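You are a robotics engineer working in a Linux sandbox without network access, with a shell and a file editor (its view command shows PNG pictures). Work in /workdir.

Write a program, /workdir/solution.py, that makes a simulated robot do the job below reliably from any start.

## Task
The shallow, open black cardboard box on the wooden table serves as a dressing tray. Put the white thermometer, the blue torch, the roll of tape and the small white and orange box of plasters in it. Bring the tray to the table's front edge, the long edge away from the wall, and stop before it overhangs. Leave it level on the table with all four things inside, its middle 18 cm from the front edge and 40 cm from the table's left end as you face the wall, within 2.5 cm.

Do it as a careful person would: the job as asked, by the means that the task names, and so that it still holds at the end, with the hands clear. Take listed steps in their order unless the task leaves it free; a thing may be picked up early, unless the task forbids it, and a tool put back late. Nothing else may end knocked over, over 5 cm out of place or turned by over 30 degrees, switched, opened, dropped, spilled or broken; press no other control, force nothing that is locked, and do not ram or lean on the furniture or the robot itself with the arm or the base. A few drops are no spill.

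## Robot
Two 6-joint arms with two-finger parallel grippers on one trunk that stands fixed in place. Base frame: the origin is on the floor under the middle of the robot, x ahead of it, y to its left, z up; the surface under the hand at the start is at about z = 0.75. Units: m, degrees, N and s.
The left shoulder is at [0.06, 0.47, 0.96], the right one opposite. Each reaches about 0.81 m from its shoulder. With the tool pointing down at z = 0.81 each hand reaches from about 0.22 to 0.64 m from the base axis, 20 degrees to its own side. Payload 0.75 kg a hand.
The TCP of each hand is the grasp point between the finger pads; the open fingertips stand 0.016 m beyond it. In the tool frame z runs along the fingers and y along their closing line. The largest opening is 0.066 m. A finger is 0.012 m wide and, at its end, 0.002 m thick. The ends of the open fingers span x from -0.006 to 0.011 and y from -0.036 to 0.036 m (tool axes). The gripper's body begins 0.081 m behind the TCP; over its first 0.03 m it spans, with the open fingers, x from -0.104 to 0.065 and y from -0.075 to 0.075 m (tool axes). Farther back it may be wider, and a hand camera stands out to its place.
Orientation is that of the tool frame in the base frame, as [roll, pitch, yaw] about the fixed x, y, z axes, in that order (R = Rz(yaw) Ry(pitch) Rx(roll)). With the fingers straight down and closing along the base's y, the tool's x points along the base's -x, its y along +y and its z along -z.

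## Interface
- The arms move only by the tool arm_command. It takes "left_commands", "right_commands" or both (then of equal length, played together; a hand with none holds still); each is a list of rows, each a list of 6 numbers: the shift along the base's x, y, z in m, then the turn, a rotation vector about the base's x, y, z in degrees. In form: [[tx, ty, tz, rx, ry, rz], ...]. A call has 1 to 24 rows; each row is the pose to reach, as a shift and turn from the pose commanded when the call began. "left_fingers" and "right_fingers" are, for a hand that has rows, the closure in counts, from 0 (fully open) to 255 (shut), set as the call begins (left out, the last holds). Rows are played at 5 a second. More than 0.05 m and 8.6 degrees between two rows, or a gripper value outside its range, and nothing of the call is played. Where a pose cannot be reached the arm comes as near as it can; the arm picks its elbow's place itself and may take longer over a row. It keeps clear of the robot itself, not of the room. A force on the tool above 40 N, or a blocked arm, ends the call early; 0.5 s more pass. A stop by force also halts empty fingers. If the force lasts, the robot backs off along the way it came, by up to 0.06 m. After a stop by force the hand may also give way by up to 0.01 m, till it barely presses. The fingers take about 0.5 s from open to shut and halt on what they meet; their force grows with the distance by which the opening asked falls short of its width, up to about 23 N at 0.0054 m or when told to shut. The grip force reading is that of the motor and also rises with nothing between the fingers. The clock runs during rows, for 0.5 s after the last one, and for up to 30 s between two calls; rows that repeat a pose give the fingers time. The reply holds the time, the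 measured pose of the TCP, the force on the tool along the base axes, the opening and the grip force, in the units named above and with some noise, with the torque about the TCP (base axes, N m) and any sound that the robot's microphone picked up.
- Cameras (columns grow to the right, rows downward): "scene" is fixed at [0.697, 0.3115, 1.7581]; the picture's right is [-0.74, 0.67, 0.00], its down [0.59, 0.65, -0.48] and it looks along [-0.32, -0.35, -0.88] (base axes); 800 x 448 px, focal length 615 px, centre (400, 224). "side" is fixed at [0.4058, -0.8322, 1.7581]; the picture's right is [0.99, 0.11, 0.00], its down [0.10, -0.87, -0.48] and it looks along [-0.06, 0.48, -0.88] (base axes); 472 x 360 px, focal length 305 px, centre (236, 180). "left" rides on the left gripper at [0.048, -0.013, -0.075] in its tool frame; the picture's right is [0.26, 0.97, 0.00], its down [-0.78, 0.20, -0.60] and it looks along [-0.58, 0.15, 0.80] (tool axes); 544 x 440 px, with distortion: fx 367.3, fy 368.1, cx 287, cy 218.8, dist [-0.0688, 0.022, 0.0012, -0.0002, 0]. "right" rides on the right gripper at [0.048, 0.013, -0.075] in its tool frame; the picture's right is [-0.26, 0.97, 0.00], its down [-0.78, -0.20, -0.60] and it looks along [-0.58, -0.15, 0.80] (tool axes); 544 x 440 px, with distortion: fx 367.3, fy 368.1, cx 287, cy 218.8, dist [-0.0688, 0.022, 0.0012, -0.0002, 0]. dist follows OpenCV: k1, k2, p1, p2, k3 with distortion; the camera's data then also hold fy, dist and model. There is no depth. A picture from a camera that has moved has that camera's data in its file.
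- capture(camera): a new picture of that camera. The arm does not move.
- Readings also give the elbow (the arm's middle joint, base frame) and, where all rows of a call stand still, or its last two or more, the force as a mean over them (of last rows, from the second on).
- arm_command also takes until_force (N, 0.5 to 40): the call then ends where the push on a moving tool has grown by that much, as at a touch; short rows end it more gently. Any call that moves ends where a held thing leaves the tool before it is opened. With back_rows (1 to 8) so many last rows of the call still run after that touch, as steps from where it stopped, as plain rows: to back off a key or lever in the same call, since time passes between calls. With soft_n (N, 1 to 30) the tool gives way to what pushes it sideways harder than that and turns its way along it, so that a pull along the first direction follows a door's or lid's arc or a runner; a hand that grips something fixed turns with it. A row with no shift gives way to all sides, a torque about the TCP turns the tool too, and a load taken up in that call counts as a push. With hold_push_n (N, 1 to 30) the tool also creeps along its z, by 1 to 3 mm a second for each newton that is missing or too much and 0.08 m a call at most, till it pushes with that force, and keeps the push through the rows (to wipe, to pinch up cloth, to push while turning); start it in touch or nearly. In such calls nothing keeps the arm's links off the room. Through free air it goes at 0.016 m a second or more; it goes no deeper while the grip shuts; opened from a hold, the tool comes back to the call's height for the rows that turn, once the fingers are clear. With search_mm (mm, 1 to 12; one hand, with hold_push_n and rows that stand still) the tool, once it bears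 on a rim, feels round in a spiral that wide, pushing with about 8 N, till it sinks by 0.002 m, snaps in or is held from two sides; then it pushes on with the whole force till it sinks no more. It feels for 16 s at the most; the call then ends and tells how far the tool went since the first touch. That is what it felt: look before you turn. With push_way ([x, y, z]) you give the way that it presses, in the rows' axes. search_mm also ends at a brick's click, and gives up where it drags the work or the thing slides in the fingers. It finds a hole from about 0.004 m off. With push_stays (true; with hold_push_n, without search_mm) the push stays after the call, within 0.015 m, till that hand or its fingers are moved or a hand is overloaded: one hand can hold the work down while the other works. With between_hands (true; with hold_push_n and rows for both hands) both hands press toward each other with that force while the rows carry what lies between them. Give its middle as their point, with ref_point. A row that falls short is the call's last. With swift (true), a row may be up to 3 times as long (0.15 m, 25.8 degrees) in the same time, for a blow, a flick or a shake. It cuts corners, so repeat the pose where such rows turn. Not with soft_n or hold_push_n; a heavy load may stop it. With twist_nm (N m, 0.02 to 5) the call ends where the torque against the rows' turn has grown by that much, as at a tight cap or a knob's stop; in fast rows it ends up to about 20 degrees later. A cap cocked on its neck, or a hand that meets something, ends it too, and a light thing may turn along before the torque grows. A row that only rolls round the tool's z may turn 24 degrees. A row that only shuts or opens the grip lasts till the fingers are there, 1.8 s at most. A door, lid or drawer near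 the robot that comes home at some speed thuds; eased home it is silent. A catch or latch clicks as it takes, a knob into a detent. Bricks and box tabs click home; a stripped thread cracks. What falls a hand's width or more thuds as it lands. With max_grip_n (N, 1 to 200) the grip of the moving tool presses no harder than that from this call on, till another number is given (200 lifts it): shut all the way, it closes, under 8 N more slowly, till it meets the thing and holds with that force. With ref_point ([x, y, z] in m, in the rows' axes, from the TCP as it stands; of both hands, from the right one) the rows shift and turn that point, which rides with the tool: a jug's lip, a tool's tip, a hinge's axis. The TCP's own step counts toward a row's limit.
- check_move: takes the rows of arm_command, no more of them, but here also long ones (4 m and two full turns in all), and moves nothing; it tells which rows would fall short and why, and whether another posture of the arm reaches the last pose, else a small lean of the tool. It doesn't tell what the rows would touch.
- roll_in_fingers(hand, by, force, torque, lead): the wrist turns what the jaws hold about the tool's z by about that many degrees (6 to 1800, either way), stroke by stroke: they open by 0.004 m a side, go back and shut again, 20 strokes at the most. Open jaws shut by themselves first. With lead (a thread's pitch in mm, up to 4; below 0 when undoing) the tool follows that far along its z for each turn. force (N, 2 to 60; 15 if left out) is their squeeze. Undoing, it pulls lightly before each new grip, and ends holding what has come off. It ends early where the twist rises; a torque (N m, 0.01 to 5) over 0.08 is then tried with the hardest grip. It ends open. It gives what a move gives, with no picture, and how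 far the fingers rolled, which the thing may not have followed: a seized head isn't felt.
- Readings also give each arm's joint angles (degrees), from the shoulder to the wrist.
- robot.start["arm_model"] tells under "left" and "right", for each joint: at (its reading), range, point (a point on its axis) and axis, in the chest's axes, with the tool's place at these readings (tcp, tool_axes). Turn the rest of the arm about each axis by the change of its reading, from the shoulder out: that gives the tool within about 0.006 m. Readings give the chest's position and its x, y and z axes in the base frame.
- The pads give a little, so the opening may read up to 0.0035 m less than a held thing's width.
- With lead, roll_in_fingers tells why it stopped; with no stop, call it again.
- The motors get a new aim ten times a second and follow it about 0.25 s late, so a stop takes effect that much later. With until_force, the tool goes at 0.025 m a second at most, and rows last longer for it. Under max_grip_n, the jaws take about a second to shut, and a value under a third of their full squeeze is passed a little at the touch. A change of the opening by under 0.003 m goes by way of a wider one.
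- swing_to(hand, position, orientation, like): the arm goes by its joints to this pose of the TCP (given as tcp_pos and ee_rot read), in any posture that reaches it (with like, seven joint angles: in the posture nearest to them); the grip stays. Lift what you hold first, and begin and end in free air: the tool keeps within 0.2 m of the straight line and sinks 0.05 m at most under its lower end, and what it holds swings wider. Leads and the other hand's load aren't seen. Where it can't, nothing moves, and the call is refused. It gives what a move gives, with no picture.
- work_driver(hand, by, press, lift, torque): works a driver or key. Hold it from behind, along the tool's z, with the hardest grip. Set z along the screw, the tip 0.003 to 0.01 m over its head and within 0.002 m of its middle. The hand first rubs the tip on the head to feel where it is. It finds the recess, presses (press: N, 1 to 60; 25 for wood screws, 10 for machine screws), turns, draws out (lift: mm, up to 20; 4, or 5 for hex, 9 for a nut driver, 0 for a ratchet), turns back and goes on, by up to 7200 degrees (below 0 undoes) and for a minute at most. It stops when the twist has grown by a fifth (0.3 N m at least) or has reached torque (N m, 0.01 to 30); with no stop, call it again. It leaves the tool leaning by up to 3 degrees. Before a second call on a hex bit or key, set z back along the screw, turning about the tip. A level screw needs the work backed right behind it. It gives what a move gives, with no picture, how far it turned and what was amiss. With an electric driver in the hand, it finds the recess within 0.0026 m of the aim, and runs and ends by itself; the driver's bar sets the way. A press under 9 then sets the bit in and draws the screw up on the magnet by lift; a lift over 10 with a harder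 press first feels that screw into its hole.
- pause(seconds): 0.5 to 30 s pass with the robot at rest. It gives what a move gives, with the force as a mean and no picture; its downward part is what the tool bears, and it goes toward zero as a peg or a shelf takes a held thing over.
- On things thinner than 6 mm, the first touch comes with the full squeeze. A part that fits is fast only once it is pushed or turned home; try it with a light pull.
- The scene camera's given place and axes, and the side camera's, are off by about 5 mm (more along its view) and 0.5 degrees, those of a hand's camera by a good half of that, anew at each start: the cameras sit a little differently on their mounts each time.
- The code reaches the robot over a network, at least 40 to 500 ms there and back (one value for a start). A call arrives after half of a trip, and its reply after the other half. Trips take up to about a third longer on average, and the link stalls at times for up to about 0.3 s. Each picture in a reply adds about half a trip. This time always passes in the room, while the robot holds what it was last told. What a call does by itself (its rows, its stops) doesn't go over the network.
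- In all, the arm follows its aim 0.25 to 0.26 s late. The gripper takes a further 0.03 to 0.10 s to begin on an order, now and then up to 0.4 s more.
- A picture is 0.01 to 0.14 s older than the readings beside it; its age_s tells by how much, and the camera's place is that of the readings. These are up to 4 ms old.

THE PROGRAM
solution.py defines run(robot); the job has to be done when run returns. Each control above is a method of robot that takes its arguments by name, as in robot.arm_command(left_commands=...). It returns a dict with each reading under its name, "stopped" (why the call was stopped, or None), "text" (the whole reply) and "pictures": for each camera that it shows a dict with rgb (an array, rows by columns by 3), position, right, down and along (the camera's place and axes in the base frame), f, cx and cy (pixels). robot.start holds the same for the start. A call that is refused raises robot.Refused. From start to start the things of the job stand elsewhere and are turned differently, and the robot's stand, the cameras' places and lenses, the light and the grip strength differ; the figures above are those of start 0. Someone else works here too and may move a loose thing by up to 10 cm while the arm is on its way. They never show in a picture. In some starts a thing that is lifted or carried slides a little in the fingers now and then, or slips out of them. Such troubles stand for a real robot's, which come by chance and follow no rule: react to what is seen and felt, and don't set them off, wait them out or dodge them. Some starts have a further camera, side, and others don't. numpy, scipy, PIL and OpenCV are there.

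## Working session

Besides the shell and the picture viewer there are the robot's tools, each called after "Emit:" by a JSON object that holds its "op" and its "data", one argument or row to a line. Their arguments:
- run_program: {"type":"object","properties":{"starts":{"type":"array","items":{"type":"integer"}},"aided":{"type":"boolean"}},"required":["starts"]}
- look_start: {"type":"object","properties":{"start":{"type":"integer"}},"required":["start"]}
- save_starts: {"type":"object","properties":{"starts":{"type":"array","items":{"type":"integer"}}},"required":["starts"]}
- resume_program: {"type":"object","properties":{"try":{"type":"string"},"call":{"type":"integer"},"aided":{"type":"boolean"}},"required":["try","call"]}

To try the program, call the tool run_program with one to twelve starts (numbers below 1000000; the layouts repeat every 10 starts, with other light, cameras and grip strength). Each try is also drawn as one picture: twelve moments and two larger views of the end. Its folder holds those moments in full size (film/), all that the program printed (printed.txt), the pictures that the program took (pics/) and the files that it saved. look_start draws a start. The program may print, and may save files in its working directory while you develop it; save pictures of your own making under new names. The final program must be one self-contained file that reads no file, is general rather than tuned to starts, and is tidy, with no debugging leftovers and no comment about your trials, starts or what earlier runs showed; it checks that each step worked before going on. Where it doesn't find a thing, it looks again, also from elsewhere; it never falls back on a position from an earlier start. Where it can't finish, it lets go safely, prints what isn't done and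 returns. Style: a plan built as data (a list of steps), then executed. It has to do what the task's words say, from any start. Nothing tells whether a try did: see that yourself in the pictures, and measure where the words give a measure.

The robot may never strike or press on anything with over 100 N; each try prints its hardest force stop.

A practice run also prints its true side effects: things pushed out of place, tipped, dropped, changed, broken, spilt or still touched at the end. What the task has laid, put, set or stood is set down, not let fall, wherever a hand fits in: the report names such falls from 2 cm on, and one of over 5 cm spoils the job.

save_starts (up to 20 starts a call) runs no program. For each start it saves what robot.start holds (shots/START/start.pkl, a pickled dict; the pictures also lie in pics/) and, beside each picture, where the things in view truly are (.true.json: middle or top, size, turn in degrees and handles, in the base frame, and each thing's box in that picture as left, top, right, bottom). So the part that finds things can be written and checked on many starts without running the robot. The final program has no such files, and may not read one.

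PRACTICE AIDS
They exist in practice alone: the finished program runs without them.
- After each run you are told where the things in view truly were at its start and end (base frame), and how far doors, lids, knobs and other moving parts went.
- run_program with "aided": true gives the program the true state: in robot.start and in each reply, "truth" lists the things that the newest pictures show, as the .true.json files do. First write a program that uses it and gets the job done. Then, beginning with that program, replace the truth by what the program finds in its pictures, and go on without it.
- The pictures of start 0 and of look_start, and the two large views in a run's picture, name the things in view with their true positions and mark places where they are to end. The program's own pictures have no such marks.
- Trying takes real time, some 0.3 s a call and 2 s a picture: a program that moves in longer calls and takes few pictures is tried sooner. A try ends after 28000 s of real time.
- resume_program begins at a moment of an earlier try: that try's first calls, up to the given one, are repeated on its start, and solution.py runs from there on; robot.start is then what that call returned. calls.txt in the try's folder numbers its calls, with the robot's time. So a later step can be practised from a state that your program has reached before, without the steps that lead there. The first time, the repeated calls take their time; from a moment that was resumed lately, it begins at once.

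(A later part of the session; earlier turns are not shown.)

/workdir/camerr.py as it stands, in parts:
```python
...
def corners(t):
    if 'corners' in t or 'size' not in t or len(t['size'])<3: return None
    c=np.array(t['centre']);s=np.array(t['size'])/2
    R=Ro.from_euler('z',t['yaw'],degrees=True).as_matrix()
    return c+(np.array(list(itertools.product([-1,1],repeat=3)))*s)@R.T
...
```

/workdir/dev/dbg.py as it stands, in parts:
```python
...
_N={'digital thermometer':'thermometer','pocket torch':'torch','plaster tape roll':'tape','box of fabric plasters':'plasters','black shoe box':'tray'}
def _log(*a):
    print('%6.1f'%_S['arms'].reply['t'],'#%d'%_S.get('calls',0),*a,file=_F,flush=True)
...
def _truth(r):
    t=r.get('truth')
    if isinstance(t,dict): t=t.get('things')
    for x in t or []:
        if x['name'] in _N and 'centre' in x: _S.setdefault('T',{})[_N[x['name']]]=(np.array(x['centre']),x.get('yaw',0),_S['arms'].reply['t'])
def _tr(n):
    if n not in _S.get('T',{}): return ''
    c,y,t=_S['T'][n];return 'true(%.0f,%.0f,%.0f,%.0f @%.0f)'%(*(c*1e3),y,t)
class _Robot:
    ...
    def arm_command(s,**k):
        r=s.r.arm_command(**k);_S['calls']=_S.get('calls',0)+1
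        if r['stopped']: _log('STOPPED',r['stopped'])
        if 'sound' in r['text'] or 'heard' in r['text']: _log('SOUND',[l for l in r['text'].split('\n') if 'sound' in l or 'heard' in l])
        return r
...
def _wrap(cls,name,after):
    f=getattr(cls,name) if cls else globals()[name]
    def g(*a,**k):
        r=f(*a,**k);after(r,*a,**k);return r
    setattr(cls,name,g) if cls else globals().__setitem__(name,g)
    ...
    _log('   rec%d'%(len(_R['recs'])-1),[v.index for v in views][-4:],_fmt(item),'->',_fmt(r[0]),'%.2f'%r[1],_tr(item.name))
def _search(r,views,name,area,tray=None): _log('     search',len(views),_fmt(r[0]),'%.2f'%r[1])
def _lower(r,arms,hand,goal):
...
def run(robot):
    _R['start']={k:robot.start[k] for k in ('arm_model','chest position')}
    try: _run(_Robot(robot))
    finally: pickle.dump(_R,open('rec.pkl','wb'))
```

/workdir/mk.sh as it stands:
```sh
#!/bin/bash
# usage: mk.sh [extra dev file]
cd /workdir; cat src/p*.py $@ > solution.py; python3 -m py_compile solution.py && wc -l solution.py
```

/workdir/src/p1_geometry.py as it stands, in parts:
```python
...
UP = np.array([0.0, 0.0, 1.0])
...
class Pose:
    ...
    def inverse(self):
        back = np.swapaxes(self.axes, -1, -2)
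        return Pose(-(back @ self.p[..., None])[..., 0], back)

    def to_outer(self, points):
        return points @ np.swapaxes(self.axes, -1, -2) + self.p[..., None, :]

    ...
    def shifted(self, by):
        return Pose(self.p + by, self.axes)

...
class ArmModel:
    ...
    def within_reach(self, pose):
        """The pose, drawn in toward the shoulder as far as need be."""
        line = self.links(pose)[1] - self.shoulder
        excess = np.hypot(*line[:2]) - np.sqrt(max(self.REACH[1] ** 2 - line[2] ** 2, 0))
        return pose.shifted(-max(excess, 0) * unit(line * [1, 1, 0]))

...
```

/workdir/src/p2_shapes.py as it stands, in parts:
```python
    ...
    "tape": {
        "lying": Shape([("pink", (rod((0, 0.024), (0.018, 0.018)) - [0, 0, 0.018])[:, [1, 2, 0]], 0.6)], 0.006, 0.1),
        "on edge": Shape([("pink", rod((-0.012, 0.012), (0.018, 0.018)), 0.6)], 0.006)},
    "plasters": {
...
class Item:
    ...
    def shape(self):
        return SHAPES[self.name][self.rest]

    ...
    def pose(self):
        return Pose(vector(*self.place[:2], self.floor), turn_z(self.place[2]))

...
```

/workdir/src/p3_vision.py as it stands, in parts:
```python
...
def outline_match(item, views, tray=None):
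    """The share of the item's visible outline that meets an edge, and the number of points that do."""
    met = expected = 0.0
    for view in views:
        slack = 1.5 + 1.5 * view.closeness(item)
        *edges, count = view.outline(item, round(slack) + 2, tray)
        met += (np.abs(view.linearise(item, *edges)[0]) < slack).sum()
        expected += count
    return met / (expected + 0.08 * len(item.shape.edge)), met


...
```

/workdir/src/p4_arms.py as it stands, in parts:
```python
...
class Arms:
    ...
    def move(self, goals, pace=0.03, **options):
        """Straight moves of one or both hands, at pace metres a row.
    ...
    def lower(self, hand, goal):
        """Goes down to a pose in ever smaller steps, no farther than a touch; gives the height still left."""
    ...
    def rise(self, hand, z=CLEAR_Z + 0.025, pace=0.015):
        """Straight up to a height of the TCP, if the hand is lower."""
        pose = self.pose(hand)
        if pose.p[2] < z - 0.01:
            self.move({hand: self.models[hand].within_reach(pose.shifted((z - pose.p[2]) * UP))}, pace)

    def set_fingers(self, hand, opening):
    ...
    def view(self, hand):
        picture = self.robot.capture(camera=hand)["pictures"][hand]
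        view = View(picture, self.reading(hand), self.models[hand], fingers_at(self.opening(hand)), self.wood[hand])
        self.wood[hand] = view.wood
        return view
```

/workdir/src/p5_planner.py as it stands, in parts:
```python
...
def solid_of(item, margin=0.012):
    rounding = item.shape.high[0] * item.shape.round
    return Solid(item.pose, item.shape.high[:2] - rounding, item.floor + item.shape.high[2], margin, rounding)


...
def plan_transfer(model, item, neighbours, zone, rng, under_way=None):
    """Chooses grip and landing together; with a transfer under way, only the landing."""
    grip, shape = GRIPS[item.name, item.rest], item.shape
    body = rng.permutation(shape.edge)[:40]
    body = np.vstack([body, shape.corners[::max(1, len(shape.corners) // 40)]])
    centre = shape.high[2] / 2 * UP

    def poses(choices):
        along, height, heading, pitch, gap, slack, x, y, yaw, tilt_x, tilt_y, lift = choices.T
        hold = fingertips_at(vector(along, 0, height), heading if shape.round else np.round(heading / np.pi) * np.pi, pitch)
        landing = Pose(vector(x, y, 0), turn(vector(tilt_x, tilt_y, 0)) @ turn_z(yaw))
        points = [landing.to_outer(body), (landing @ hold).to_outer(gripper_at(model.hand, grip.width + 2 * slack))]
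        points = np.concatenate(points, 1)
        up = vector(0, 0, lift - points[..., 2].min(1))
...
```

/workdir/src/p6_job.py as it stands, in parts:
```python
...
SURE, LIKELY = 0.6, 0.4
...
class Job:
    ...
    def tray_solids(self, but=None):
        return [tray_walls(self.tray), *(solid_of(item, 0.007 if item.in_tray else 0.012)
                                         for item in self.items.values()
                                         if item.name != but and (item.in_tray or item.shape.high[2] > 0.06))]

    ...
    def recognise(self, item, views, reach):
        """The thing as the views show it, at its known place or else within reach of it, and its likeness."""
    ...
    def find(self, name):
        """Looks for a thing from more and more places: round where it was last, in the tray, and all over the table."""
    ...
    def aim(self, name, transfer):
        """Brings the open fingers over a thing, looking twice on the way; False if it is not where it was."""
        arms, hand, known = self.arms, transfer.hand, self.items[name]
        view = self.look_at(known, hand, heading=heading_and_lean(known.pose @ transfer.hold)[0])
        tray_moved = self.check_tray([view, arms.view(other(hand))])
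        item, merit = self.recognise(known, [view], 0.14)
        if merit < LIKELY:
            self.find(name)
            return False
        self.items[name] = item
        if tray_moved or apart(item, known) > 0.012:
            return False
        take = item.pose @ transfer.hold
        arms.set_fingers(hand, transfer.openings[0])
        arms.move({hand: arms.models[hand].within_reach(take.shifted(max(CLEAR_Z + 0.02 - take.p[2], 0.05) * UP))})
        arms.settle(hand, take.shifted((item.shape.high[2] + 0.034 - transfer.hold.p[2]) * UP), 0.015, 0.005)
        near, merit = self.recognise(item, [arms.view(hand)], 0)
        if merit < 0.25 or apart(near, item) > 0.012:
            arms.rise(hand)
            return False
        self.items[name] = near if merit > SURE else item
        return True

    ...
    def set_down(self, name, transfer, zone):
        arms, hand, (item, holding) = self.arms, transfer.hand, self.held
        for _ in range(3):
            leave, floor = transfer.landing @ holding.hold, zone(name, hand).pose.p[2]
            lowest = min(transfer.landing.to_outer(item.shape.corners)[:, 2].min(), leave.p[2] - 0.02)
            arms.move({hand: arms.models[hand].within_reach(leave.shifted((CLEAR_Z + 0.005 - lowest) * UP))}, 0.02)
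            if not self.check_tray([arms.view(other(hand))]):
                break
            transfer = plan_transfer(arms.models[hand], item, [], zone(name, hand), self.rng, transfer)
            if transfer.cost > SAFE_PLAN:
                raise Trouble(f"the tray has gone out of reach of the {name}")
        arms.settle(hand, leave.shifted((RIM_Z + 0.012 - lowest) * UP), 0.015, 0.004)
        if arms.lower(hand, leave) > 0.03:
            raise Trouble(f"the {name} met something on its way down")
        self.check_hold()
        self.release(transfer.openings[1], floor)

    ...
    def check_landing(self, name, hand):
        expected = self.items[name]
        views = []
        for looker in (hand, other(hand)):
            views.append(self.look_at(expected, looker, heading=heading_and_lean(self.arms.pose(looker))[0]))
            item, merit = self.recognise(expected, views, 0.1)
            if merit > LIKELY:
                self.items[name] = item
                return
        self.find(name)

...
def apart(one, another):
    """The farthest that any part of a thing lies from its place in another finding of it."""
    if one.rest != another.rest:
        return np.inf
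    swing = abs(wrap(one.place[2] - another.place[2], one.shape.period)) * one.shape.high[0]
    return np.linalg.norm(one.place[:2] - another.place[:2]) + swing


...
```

```bash
cd /workdir; python3 - <<'E'
p=open('src/p5_planner.py').read()
p=p.replace('''    body = rng.permutation(shape.edge)[:40]
    body = np.vstack([body, shape.corners[::max(1, len(shape.corners) // 40)]])
''','''    body = shape.edge[np.unique(np.round(shape.edge / 0.009), axis=0, return_index=True)[1]]
    body = np.vstack([body[body[:, 2] < 0.02], shape.corners[ConvexHull(shape.corners).vertices]])
''')
open('src/p5_planner.py','w').write(p)
p=open('src/p3_vision.py').read()
p=p.replace("met / (expected + 0.08 * len(item.shape.edge)), met","met / (expected + 7), met")
open('src/p3_vision.py','w').write(p)
p=open('src/p2_shapes.py').read()
p=p.replace("[:, [1, 2, 0]], 0.6)], 0.006, 0.1)","[:, [1, 2, 0]], 0.4)], 0.004, 0.1)").replace("(0.018, 0.018)), 0.6)], 0.006)}","(0.018, 0.018)), 0.6)], 0.004)}")
open('src/p2_shapes.py','w').write(p)
p=open('src/p4_arms.py').read()
p=p.replace('''        if pose.p[2] < z - 0.01:
            self.move({hand: self.models[hand].within_reach(pose.shifted((z - pose.p[2]) * UP))}, pace)
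''','''        goal = self.models[hand].within_reach(pose.shifted((z - pose.p[2]) * UP))
        for _ in range(3):
            if self.pose(hand).p[2] < z - 0.008:
                self.move({hand: goal}, pace)
''')
open('src/p4_arms.py','w').write(p)
p=open('src/p6_job.py').read()
p=p.replace('''        near, merit = self.recognise(item, [arms.view(hand)], 0)
        if merit < 0.25 or apart(near, item) > 0.012:
            arms.rise(hand)
            return False
        self.items[name] = near if merit > SURE else item
''','''        views = [arms.view(hand)]
        near = self.recognise(item, views, 0)[0]
        if outline_match(near, views)[0] < 0.3 or apart(near, item) > 0.012:
            arms.rise(hand)
            return False
        near.place = (near.place + item.place) / 2
        self.items[name] = near
''')
p=p.replace("if merit > LIKELY:\n                self.items[name] = item\n                return\n        self.find(name)","if merit > (0.25 if apart(item, expected) < 0.02 else LIKELY):\n                self.items[name] = item\n                return\n        self.find(name)")
p=p.replace("solid_of(item, 0.007 if item.in_tray else 0.012)","solid_of(item, 0.009)").replace("if arms.lower(hand, leave) > 0.03:","if arms.lower(hand, leave) > 0.022:")
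open('src/p6_job.py','w').write(p)
p=open('dev/dbg.py').read()
p=p.replace("""        if r['stopped']: _log""","""        _R['events'].append((k,{a:b for a,b in r.items() if a not in('pictures','text','truth')}))
        if r['stopped']: _log""").replace("""_R['start']={k:robot.start[k] for k in ('arm_model','chest position')}""","""_R['start']={k:v for k,v in robot.start.items() if k not in('pictures','truth')}""")
p=p.replace("""_S.setdefault('T',{})[_N[x['name']]]=(np.array(x['centre']),x.get('yaw',0),_S['arms'].reply['t'])""","""_S.setdefault('T',{})[_N[x['name']]]=(np.array(x['centre']),x.get('yaw',0),_S['arms'].reply['t'],x.get('tilt',0))""").replace("""c,y,t=_S['T'][n];return 'true(%.0f,%.0f,%.0f,%.0f @%.0f)'%(*(c*1e3),y,t)""","""c,y,t,tl=_S['T'][n];return 'true(%.0f,%.0f,%.0f,%.0f,t%.0f%s)'%(*(c*1e3),y,tl,'' if t==_S['arms'].reply['t'] else ' old')""")
p=p.replace("""def _search(""","""def _held(r,job,views):
    if job.held:
        it,t=job.held;e=job.arms.pose(t.hand)@t.hold.inverse();_log('   held expected',e.to_outer((it.shape.high[2]/2*UP)[None])[0]*1e3,'%.0f'%np.degrees(np.arctan2(e.axes[1,0],e.axes[0,0])),_tr(it.name))
_wrap(Job,'check_tray',_held)
def _search(""")
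open('dev/dbg.py','w').write(p)
E
./mk.sh dev/dbg.py
```

```text
1373 solution.py
```

Emit:
{"op": "run_program", "data": {
  "starts": [1,2,3,4,5,6,7,8,9],
  "aided": true
}}

```text
start 1: the program ran to its end; ended at 325 s after 248 calls; force stops 0; side effects: none; picture: runs/009_start1/film.png
truly, at the start (base frame, m): digital thermometer middle [0.3, -0.264, 0.755], turned -127.0 degrees; shoe box top [0.474, 0.073, 0.754], turned -90.0 degrees; pocket torch middle [0.404, 0.301, 0.767], turned 135.0 degrees; plaster tape roll middle [0.258, -0.093, 0.762], turned -3.0 degrees; box of fabric plasters middle [0.342, 0.07, 0.802], turned 46.0 degrees; black shoe box middle [0.474, 0.073, 0.792], turned -90.0 degrees; table front strip top [0.272, -0.15, 0.75], turned -90.0 degrees; thermometer button middle [0.333, -0.221, 0.762], slid to -0.0 (shut 0.0, open 0.001); long wrapped bandage middle [0.466, -0.166, 0.762]; torch switch middle [0.402, 0.303, 0.784], slid to 0.0 (shut 0.0, open 0.008); torn foil wrapper middle [0.562, -0.219, 0.753]; paper scrap middle [0.528, -0.283, 0.754]; torn paper sleeve middle [0.591, -0.186, 0.754]; red latch middle [0.66, -0.013, 0.848], turned to 0.0 degrees (shut 0.0, open 70.0); clear case lid middle [0.51, -0.398, 0.778], turned to -0.0 degrees (shut 0.0, open 95.0); alcohol swab sachet middle [0.525, -0.375, 0.756]
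truly, at the end (base frame, m): digital thermometer middle [0.328, 0.008, 0.759], turned 88.0 degrees; shoe box top [0.328, 0.054, 0.754], turned -90.0 degrees; pocket torch middle [0.322, 0.111, 0.771], turned 41.0 degrees; plaster tape roll middle [0.368, 0.053, 0.766], turned 6.0 degrees; box of fabric plasters middle [0.295, -0.025, 0.806], turned 90.0 degrees; black shoe box middle [0.328, 0.054, 0.792], turned -90.0 degrees; table front strip top [0.272, -0.15, 0.75], turned -90.0 degrees; torch switch middle [0.324, 0.113, 0.788], slid to -0.0 (shut 0.0, open 0.008); long wrapped bandage middle [0.466, -0.166, 0.762]; clear case lid middle [0.51, -0.398, 0.778], turned to -0.0 degrees (shut 0.0, open 95.0); paper scrap middle [0.528, -0.283, 0.754]; alcohol swab sachet middle [0.496, -0.423, 0.756]; clear plastic case middle [0.509, -0.398, 0.761], turned -118.0 degrees; iodine swab sachet middle [0.52, -0.381, 0.758]; alcohol swab sachet middle [0.525, -0.375, 0.756]
truly, parts that move: thermometer button slides from 0 (shut) to 1 (open) mm: -0 at the start, -0 to -0 on the way, -0 at the end; torch switch slides from 0 (shut) to 8 (open) mm: 0 at the start, 0 to 0 on the way, -0 at the end; red latch turns from 0 (shut) to 70 (open) degrees: 0 at the start, 0 to 0 on the way, 0 at the end; clear case lid turns from 0 (shut) to 95 (open) degrees: -0 at the start, -0 to -0 on the way, -0 at the end; first-aid box lid turns from 0 (shut) to 90 (open) degrees: -0 at the start, -0 to -0 on the way, -0 at the end; red carry handle turns from 0 (shut) to 90 (open) degrees: -0 at the start, -0 to -0 on the way, -0 at the end
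Done: all four things are in the tray, and the tray is at its place.

start 2: the program ran to its end; ended at 454 s after 319 calls; force stops 1, the hardest at 40 N; side effects: none; picture: runs/009_start2/film.png
truly, at the start (base frame, m): digital thermometer middle [0.325, -0.171, 0.755], turned 47.0 degrees; shoe box top [0.568, -0.042, 0.754], turned -90.0 degrees; pocket torch middle [0.337, 0.243, 0.767], turned -111.0 degrees; plaster tape roll middle [0.453, -0.098, 0.762], turned -149.0 degrees; box of fabric plasters middle [0.282, -0.061, 0.802], turned -92.0 degrees; black shoe box middle [0.568, -0.042, 0.792], turned -90.0 degrees; table front strip top [0.372, -0.25, 0.75], turned -90.0 degrees; torch switch middle [0.337, 0.24, 0.784], slid to 0.0 (shut 0.0, open 0.008); long wrapped bandage middle [0.566, -0.266, 0.762]; paper scrap middle [0.628, -0.383, 0.754]; torn foil wrapper middle [0.662, -0.319, 0.753]; long gauze roll middle [0.718, 0.09, 0.763]; torn paper sleeve middle [0.691, -0.286, 0.754]
truly, at the end (base frame, m): digital thermometer middle [0.429, -0.09, 0.759], turned 57.0 degrees; shoe box top [0.422, -0.047, 0.754], turned -90.0 degrees; pocket torch middle [0.419, -0.054, 0.771], turned -127.0 degrees; plaster tape roll middle [0.453, -0.103, 0.766], turned -150.0 degrees; box of fabric plasters middle [0.402, 0.032, 0.806], turned -48.0 degrees; black shoe box middle [0.422, -0.047, 0.792], turned -90.0 degrees; table front strip top [0.372, -0.25, 0.75], turned -90.0 degrees; torch switch middle [0.417, -0.056, 0.788], slid to -0.0 (shut 0.0, open 0.008); long wrapped bandage middle [0.566, -0.266, 0.762]
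truly, parts that move: torch switch slides from 0 (shut) to 8 (open) mm: 0 at the start, 0 to 0 on the way, -0 at the end; thermometer button slides from 0 (shut) to 1 (open) mm: -0 at the start, -0 to -0 on the way, -0 at the end; clear case lid turns from 0 (shut) to 95 (open) degrees: -0 at the start, -0 to -0 on the way, -0 at the end; red latch turns from 0 (shut) to 70 (open) degrees: 0 at the start, 0 to 0 on the way, 0 at the end; first-aid box lid turns from 0 (shut) to 90 (open) degrees: -0 at the start, -0 to -0 on the way, -0 at the end; red carry handle turns from 0 (shut) to 90 (open) degrees: -0 at the start, -0 to -0 on the way, -0 at the end
survey the table: the table and the tray do not show clearly
put the torch in the tray: a move was stopped (stopped in row 1 (left hand): the force on the tool passed its limit at 40 N (the readings are from after the stop); the commanded pose is now the measured one)
Done: all four things are in the tray, and the tray is at its place.

start 3: the program ran to its end; ended at 456 s after 324 calls; force stops 1, the hardest at 40 N; side effects: none; picture: runs/009_start3/film.png
truly, at the start (base frame, m): digital thermometer middle [0.363, -0.321, 0.755], turned 71.0 degrees; shoe box top [0.518, -0.009, 0.754], turned -90.0 degrees; pocket torch middle [0.365, 0.244, 0.767], turned -86.0 degrees; plaster tape roll middle [0.399, -0.089, 0.762], turned 48.0 degrees; box of fabric plasters middle [0.268, 0.045, 0.802], turned -29.0 degrees; black shoe box middle [0.518, -0.009, 0.792], turned -90.0 degrees; table front strip top [0.322, -0.25, 0.75], turned -90.0 degrees; torch switch middle [0.365, 0.241, 0.784], slid to 0.0 (shut 0.0, open 0.008); thermometer button middle [0.345, -0.371, 0.762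], slid to -0.0 (shut 0.0, open 0.001); long wrapped bandage middle [0.516, -0.266, 0.762]; long gauze roll middle [0.668, 0.09, 0.763]
truly, at the end (base frame, m): digital thermometer middle [0.36, -0.088, 0.759], turned 85.0 degrees; shoe box top [0.371, -0.048, 0.754], turned -90.0 degrees; pocket torch middle [0.386, -0.093, 0.771], turned -90.0 degrees; plaster tape roll middle [0.379, 0.018, 0.766], turned -14.0 degrees; box of fabric plasters middle [0.341, 0.029, 0.806], turned -117.0 degrees; black shoe box middle [0.371, -0.048, 0.792], turned -90.0 degrees; table front strip top [0.322, -0.25, 0.75], turned -90.0 degrees; torch switch middle [0.386, -0.096, 0.788], slid to -0.0 (shut 0.0, open 0.008); long wrapped bandage middle [0.516, -0.266, 0.762]
truly, parts that move: torch switch slides from 0 (shut) to 8 (open) mm: 0 at the start, 0 to 0 on the way, -0 at the end; thermometer button slides from 0 (shut) to 1 (open) mm: -0 at the start, -0 to -0 on the way, -0 at the end; red latch turns from 0 (shut) to 70 (open) degrees: 0 at the start, 0 to 0 on the way, 0 at the end; clear case lid turns from 0 (shut) to 95 (open) degrees: -0 at the start, -0 to -0 on the way, -0 at the end; first-aid box lid turns from 0 (shut) to 90 (open) degrees: -0 at the start, -0 to -0 on the way, -0 at the end; red carry handle turns from 0 (shut) to 90 (open) degrees: -0 at the start, -0 to -0 on the way, -0 at the end
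put the torch in the tray: a move was stopped (stopped in row 3 (left hand): the force on the tool passed its limit at 40 N (the readings are from after the stop); the commanded pose is now the measured one)
Done: all four things are in the tray, and the tray is at its place.

start 4: the program ran to its end; ended at 331 s after 232 calls; force stops 1, the hardest at 40 N; side effects: none; picture: runs/009_start4/film.png
truly, at the start (base frame, m): digital thermometer middle [0.365, -0.126, 0.755], turned -11.0 degrees; shoe box top [0.52, 0.006, 0.754], turned -90.0 degrees; pocket torch middle [0.478, 0.215, 0.767], turned 59.0 degrees; plaster tape roll middle [0.484, -0.325, 0.762], turned 111.0 degrees; box of fabric plasters middle [0.289, -0.033, 0.802], turned -163.0 degrees; black shoe box middle [0.52, 0.006, 0.792], turned -90.0 degrees; table front strip top [0.372, -0.25, 0.75], turned -90.0 degrees; thermometer button middle [0.313, -0.116, 0.762], slid to -0.0 (shut 0.0, open 0.001); long wrapped bandage middle [0.566, -0.266, 0.762]; torch switch middle [0.479, 0.217, 0.784], slid to 0.0 (shut 0.0, open 0.008); paper scrap middle [0.628, -0.383, 0.754]; torn foil wrapper middle [0.662, -0.319, 0.753]; torn paper sleeve middle [0.691, -0.286, 0.754]; red latch middle [0.76, -0.113, 0.848], turned to 0.0 degrees (shut 0.0, open 70.0)
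truly, at the end (base frame, m): digital thermometer middle [0.43, -0.109, 0.759], turned -133.0 degrees; shoe box top [0.426, -0.046, 0.754], turned -90.0 degrees; pocket torch middle [0.432, -0.001, 0.771], turned -83.0 degrees; plaster tape roll middle [0.401, -0.095, 0.766], turned 25.0 degrees; box of fabric plasters middle [0.405, -0.148, 0.816], turned -12.0 degrees; black shoe box middle [0.426, -0.046, 0.792], turned -90.0 degrees; table front strip top [0.372, -0.25, 0.75], turned -90.0 degrees; long wrapped bandage middle [0.566, -0.266, 0.762]; torch switch middle [0.432, -0.003, 0.788], slid to 0.0 (shut 0.0, open 0.008)
truly, parts that move: thermometer button slides from 0 (shut) to 1 (open) mm: -0 at the start, -0 to -0 on the way, -0 at the end; torch switch slides from 0 (shut) to 8 (open) mm: 0 at the start, 0 to 0 on the way, 0 at the end; red latch turns from 0 (shut) to 70 (open) degrees: 0 at the start, 0 to 0 on the way, 0 at the end; clear case lid turns from 0 (shut) to 95 (open) degrees: -0 at the start, -0 to -0 on the way, -0 at the end; first-aid box lid turns from 0 (shut) to 90 (open) degrees: -0 at the start, -0 to -0 on the way, -0 at the end; red carry handle turns from 0 (shut) to 90 (open) degrees: -0 at the start, -0 to -0 on the way, -0 at the end
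put the tape in the tray: a move was stopped (stopped in row 5 (right hand): the force on the tool passed its limit at 40 N (the readings are from after the stop); the commanded pose is now the measured one)
Done: all four things are in the tray, and the tray is at its place.

start 5: the program ran to its end; ended at 304 s after 227 calls; force stops 0; side effects: none; picture: runs/009_start5/film.png
truly, at the start (base frame, m): digital thermometer middle [0.279, -0.281, 0.755], turned 131.0 degrees; shoe box top [0.489, 0.065, 0.754], turned -90.0 degrees; pocket torch middle [0.32, 0.071, 0.767], turned 17.0 degrees; plaster tape roll middle [0.388, -0.193, 0.762], turned 130.0 degrees; box of fabric plasters middle [0.406, -0.116, 0.802], turned -94.0 degrees; black shoe box middle [0.489, 0.065, 0.792], turned -90.0 degrees; table front strip top [0.322, -0.25, 0.75], turned -90.0 degrees; torch switch middle [0.322, 0.071, 0.784], slid to 0.0 (shut 0.0, open 0.008); thermometer button middle [0.315, -0.321, 0.762], slid to -0.0 (shut 0.0, open 0.001); long wrapped bandage middle [0.516, -0.266, 0.762]; long gauze roll middle [0.668, 0.09, 0.763]
truly, at the end (base frame, m): digital thermometer middle [0.369, -0.096, 0.759], turned 91.0 degrees; shoe box top [0.376, -0.048, 0.754], turned -90.0 degrees; pocket torch middle [0.375, 0.007, 0.771], turned 45.0 degrees; plaster tape roll middle [0.417, -0.08, 0.766], turned 77.0 degrees; box of fabric plasters middle [0.345, -0.123, 0.806], turned -90.0 degrees; black shoe box middle [0.376, -0.048, 0.792], turned -90.0 degrees; table front strip top [0.322, -0.25, 0.75], turned -90.0 degrees; long wrapped bandage middle [0.516, -0.266, 0.762]; torch switch middle [0.377, 0.009, 0.788], slid to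 -0.0 (shut 0.0, open 0.008)
truly, parts that move: torch switch slides from 0 (shut) to 8 (open) mm: 0 at the start, 0 to 0 on the way, -0 at the end; thermometer button slides from 0 (shut) to 1 (open) mm: -0 at the start, -0 to -0 on the way, -0 at the end; red latch turns from 0 (shut) to 70 (open) degrees: 0 at the start, 0 to 0 on the way, 0 at the end; clear case lid turns from 0 (shut) to 95 (open) degrees: -0 at the start, -0 to -0 on the way, -0 at the end; first-aid box lid turns from 0 (shut) to 90 (open) degrees: -0 at the start, -0 to -0 on the way, -0 at the end; red carry handle turns from 0 (shut) to 90 (open) degrees: -0 at the start, -0 to -0 on the way, -0 at the end
Done: all four things are in the tray, and the tray is at its place.

start 6: the program ran to its end; ended at 602 s after 438 calls; force stops 0; side effects: plaster tape roll was let fall 2 cm into its place; picture: runs/009_start6/film.png
truly, at the start (base frame, m): digital thermometer middle [0.275, -0.286, 0.755], turned -74.0 degrees; shoe box top [0.532, 0.069, 0.754], turned -90.0 degrees; pocket torch middle [0.398, 0.334, 0.767], turned -49.0 degrees; plaster tape roll middle [0.342, -0.053, 0.762], turned -62.0 degrees; box of fabric plasters middle [0.39, 0.101, 0.802], turned -37.0 degrees; black shoe box middle [0.532, 0.069, 0.792], turned -90.0 degrees; table front strip top [0.322, -0.15, 0.75], turned -90.0 degrees; torch switch middle [0.399, 0.332, 0.784], slid to 0.0 (shut 0.0, open 0.008); long wrapped bandage middle [0.516, -0.166, 0.762]; torn foil wrapper middle [0.612, -0.219, 0.753]; paper scrap middle [0.578, -0.283, 0.754]; long gauze roll middle [0.669, 0.19, 0.763]; red latch middle [0.71, -0.013, 0.848], turned to 0.0 degrees (shut 0.0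, open 70.0); torn paper sleeve middle [0.641, -0.186, 0.754]; short gauze roll middle [0.702, 0.142, 0.764]; clear case lid middle [0.559, -0.398, 0.778], turned to -0.0 degrees (shut 0.0, open 95.0)
truly, at the end (base frame, m): digital thermometer middle [0.358, 0.108, 0.759], turned -118.0 degrees; shoe box top [0.373, 0.055, 0.754], turned -90.0 degrees; pocket torch middle [0.37, 0.081, 0.771], turned 50.0 degrees; plaster tape roll middle [0.385, 0.021, 0.766], turned -134.0 degrees; box of fabric plasters middle [0.343, 0.137, 0.806], turned 68.0 degrees; black shoe box middle [0.373, 0.055, 0.792], turned -90.0 degrees; table front strip top [0.322, -0.15, 0.75], turned -90.0 degrees; torch switch middle [0.371, 0.083, 0.788], slid to -0.0 (shut 0.0, open 0.008); long wrapped bandage middle [0.516, -0.166, 0.762]; clear case lid middle [0.559, -0.398, 0.778], turned to -0.0 degrees (shut 0.0, open 95.0); alcohol swab sachet middle [0.546, -0.423, 0.756]
truly, parts that move: torch switch slides from 0 (shut) to 8 (open) mm: 0 at the start, 0 to 0 on the way, -0 at the end; red latch turns from 0 (shut) to 70 (open) degrees: 0 at the start, 0 to 0 on the way, 0 at the end; clear case lid turns from 0 (shut) to 95 (open) degrees: -0 at the start, -0 to -0 on the way, -0 at the end; thermometer button slides from 0 (shut) to 1 (open) mm: -0 at the start, -0 to -0 on the way, -0 at the end; first-aid box lid turns from 0 (shut) to 90 (open) degrees: -0 at the start, -0 to -0 on the way, -0 at the end; red carry handle turns from 0 (shut) to 90 (open) degrees: -0 at the start, -0 to -0 on the way, -0 at the end
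put the tape in the tray: the tape met something on its way down
put the tape in the tray: the tape met something on its way down
put the tape in the tray: the tape met something on its way down
Done: all four things are in the tray, and the tray is at its place.

start 7: the program ran to its end; ended at 417 s after 316 calls; force stops 0; side effects: plaster box broken; picture: runs/009_start7/film.png
truly, at the start (base frame, m): digital thermometer middle [0.344, -0.143, 0.755], turned 177.0 degrees; shoe box top [0.516, 0.09, 0.754], turned -90.0 degrees; pocket torch middle [0.296, 0.142, 0.767], turned -17.0 degrees; plaster tape roll middle [0.442, -0.259, 0.762], turned 144.0 degrees; box of fabric plasters middle [0.313, 0.026, 0.802], turned 34.0 degrees; black shoe box middle [0.516, 0.09, 0.792], turned -90.0 degrees; table front strip top [0.322, -0.25, 0.75], turned -90.0 degrees; torch switch middle [0.299, 0.141, 0.784], slid to 0.0 (shut 0.0, open 0.008); thermometer button middle [0.398, -0.146, 0.762], slid to -0.0 (shut 0.0, open 0.001); long wrapped bandage middle [0.516, -0.266, 0.762]; red latch middle [0.71, -0.113, 0.848], turned to 0.0 degrees (shut 0.0, open 70.0); long gauze roll middle [0.668, 0.09, 0.763]; torn foil wrapper middle [0.612, -0.319, 0.753]; torn paper sleeve middle [0.641, -0.286, 0.754]
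truly, at the end (base frame, m): digital thermometer middle [0.396, 0.008, 0.759], turned 55.0 degrees; shoe box top [0.373, -0.049, 0.754], turned -90.0 degrees; pocket torch middle [0.38, -0.11, 0.771], turned 139.0 degrees; plaster tape roll middle [0.38, 0.041, 0.766], turned -105.0 degrees; box of fabric plasters middle [0.341, 0.024, 0.806], turned -73.0 degrees; black shoe box middle [0.373, -0.049, 0.792], turned -90.0 degrees; table front strip top [0.322, -0.25, 0.75], turned -90.0 degrees; torch switch middle [0.378, -0.108, 0.788], slid to -0.0 (shut 0.0, open 0.008); long wrapped bandage middle [0.516, -0.266, 0.762]; thermometer button middle [0.365, -0.036, 0.766], slid to -0.0 (shut 0.0, open 0.001)
truly, parts that move: torch switch slides from 0 (shut) to 8 (open) mm: 0 at the start, 0 to 0 on the way, -0 at the end; thermometer button slides from 0 (shut) to 1 (open) mm: -0 at the start, -0 to -0 on the way, -0 at the end; red latch turns from 0 (shut) to 70 (open) degrees: 0 at the start, 0 to 0 on the way, 0 at the end; clear case lid turns from 0 (shut) to 95 (open) degrees: -0 at the start, -0 to -0 on the way, -0 at the end; first-aid box lid turns from 0 (shut) to 90 (open) degrees: -0 at the start, -0 to -0 on the way, -0 at the end; red carry handle turns from 0 (shut) to 90 (open) degrees: -0 at the start, -0 to -0 on the way, -0 at the end
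Done: all four things are in the tray, and the tray is at its place.

start 8: the program ran to its end; ended at 400 s after 218 calls; force stops 4, the hardest at 40 N; side effects: box of fabric plasters was let fall 5 cm into its place; picture: runs/009_start8/film.png
truly, at the start (base frame, m): digital thermometer middle [0.287, -0.335, 0.755], turned 85.0 degrees; shoe box top [0.485, 0.09, 0.754], turned -90.0 degrees; pocket torch middle [0.273, 0.341, 0.767], turned 128.0 degrees; plaster tape roll middle [0.375, -0.293, 0.762], turned -126.0 degrees; box of fabric plasters middle [0.35, -0.124, 0.802], turned 87.0 degrees; black shoe box middle [0.485, 0.09, 0.792], turned -90.0 degrees; table front strip top [0.272, -0.2, 0.75], turned -90.0 degrees; torch switch middle [0.271, 0.343, 0.784], slid to 0.0 (shut 0.0, open 0.008); long wrapped bandage middle [0.466, -0.216, 0.762]; thermometer button middle [0.283, -0.388, 0.762], slid to -0.0 (shut 0.0, open 0.001); long gauze roll middle [0.619, 0.14, 0.763]; torn foil wrapper middle [0.562, -0.269, 0.753]; paper scrap middle [0.528, -0.333, 0.754]; short gauze roll middle [0.652, 0.092, 0.764]; red latch middle [0.66, -0.063, 0.848], turned to 0.0 degrees (shut 0.0, open 70.0); torn paper sleeve middle [0.591, -0.236, 0.754]
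truly, at the end (base frame, m): digital thermometer middle [0.477, 0.026, 0.759], turned 0.0 degrees; shoe box top [0.485, 0.09, 0.754], turned -90.0 degrees; pocket torch middle [0.485, 0.133, 0.771], turned 89.0 degrees; plaster tape roll middle [0.489, 0.027, 0.777], turned 64.0 degrees; box of fabric plasters middle [0.351, -0.124, 0.802], turned 87.0 degrees; black shoe box middle [0.485, 0.09, 0.792], turned -90.0 degrees; table front strip top [0.272, -0.2, 0.75], turned -90.0 degrees; long wrapped bandage middle [0.466, -0.216, 0.762]; torch switch middle [0.485, 0.135, 0.788], slid to -0.0 (shut 0.0, open 0.008); torn foil wrapper middle [0.562, -0.269, 0.753]; torn paper sleeve middle [0.591, -0.236, 0.754]; red latch middle [0.66, -0.063, 0.848], turned to 0.0 degrees (shut 0.0, open 70.0); paper scrap middle [0.528, -0.333, 0.754]; clear case lid middle [0.509, -0.448, 0.778], turned to -0.0 degrees (shut 0.0, open 95.0); iodine swab sachet middle [0.52, -0.431, 0.758]; alcohol swab sachet middle [0.525, -0.425, 0.756]
truly, parts that move: torch switch slides from 0 (shut) to 8 (open) mm: 0 at the start, 0 to 0 on the way, -0 at the end; thermometer button slides from 0 (shut) to 1 (open) mm: -0 at the start, -0 to -0 on the way, -0 at the end; red latch turns from 0 (shut) to 70 (open) degrees: 0 at the start, 0 to 0 on the way, 0 at the end; clear case lid turns from 0 (shut) to 95 (open) degrees: -0 at the start, -0 to -0 on the way, -0 at the end; first-aid box lid turns from 0 (shut) to 90 (open) degrees: -0 at the start, -0 to -0 on the way, -0 at the end; carton flap turns from 0 (shut) to 88 (open) degrees: -0 at the start, -0 to -0 on the way, -0 at the end; red carry handle turns from 0 (shut) to 90 (open) degrees: -0 at the start, -0 to -0 on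 the way, -0 at the end
put the plasters in the tray: a move was stopped (stopped in row 1 (left hand): the force on the tool passed its limit at 40 N (the readings are from after the stop); the commanded pose is now the measured one)
put the plasters in the tray: a move was stopped (stopped in row 11 (left hand): the force on the tool passed its limit at 40 N (the readings are from after the stop); the commanded pose is now the measured one)
put the plasters in the tray: a move was stopped (stopped in row 3 (left hand): the force on the tool passed its limit at 40 N (the readings are from after the stop); the commanded pose is now the measured one)
put the plasters in the tray: a move was stopped (stopped in row 4 (left hand): the force on the tool passed its limit at 40 N (the readings are from after the stop); the commanded pose is now the measured one)
Not done: put the plasters in the tray; bring the tray to its place; take the hands away

start 9: the program ran to its end; ended at 371 s after 239 calls; force stops 0; side effects: none; picture: runs/009_start9/film.png
truly, at the start (base frame, m): digital thermometer middle [0.227, -0.346, 0.755], turned -114.0 degrees; shoe box top [0.501, -0.013, 0.754], turned -90.0 degrees; pocket torch middle [0.3, 0.24, 0.767], turned 38.0 degrees; plaster tape roll middle [0.43, -0.351, 0.762], turned -177.0 degrees; box of fabric plasters middle [0.211, -0.023, 0.802], turned 88.0 degrees; black shoe box middle [0.501, -0.013, 0.792], turned -90.0 degrees; table front strip top [0.322, -0.3, 0.75], turned -90.0 degrees; torch switch middle [0.302, 0.242, 0.784], slid to 0.0 (shut 0.0, open 0.008); long wrapped bandage middle [0.516, -0.316, 0.762]; long gauze roll middle [0.668, 0.04, 0.763]; red latch middle [0.71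, -0.163, 0.848], turned to 0.0 degrees (shut 0.0, open 70.0); torn foil wrapper middle [0.612, -0.369, 0.753]; paper scrap middle [0.578, -0.433, 0.754]
truly, at the end (base frame, m): digital thermometer middle [0.363, -0.117, 0.759], turned 93.0 degrees; shoe box top [0.371, -0.095, 0.754], turned -89.0 degrees; pocket torch middle [0.387, -0.045, 0.771], turned -71.0 degrees; plaster tape roll middle [0.335, -0.149, 0.766], turned 107.0 degrees; box of fabric plasters middle [0.403, -0.166, 0.806], turned -97.0 degrees; black shoe box middle [0.371, -0.095, 0.792], turned -89.0 degrees; table front strip top [0.322, -0.3, 0.75], turned -90.0 degrees; thermometer button middle [0.366, -0.17, 0.766], slid to -0.0 (shut 0.0, open 0.001); long wrapped bandage middle [0.516, -0.316, 0.762]; torch switch middle [0.387, -0.048, 0.788], slid to -0.0 (shut 0.0, open 0.008)
truly, parts that move: torch switch slides from 0 (shut) to 8 (open) mm: 0 at the start, 0 to 0 on the way, -0 at the end; red latch turns from 0 (shut) to 70 (open) degrees: 0 at the start, 0 to 0 on the way, 0 at the end; thermometer button slides from 0 (shut) to 1 (open) mm: -0 at the start, -0 to -0 on the way, -0 at the end; clear case lid turns from 0 (shut) to 95 (open) degrees: -0 at the start, -0 to -0 on the way, -0 at the end; first-aid box lid turns from 0 (shut) to 90 (open) degrees: -0 at the start, -0 to -0 on the way, -0 at the end; red carry handle turns from 0 (shut) to 90 (open) degrees: -0 at the start, -0 to -0 on the way, -0 at the end
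Done: all four things are in the tray, and the tray is at its place.
```

```bash
cd /workdir; ls; ls runs; wc -l src/*.py; cat mk.sh
```

```text
__pycache__
camerr.py
col.py
dev
m0.png
m1.png
mk.sh
mont.py
pics
runs
shots
solution.py
src
start0
tr.py
z.py
002_start0
002_start3
005_start4
006_start60
006_start61
006_start62
006_start63
006_start64
006_start65
006_start66
006_start67
006_start68
006_start69
007_start0
007_start3
008_start0
009_start1
009_start2
009_start3
009_start4
009_start5
009_start6
009_start7
009_start8
009_start9
  204 src/p1_geometry.py
  150 src/p2_shapes.py
  261 src/p3_vision.py
  101 src/p4_arms.py
  185 src/p5_planner.py
  352 src/p6_job.py
   44 src/p7_plan.py
 1297 total
#!/bin/bash
# usage: mk.sh [extra dev file]
cd /workdir; cat src/p*.py $@ > solution.py; python3 -m py_compile solution.py && wc -l solution.py
```

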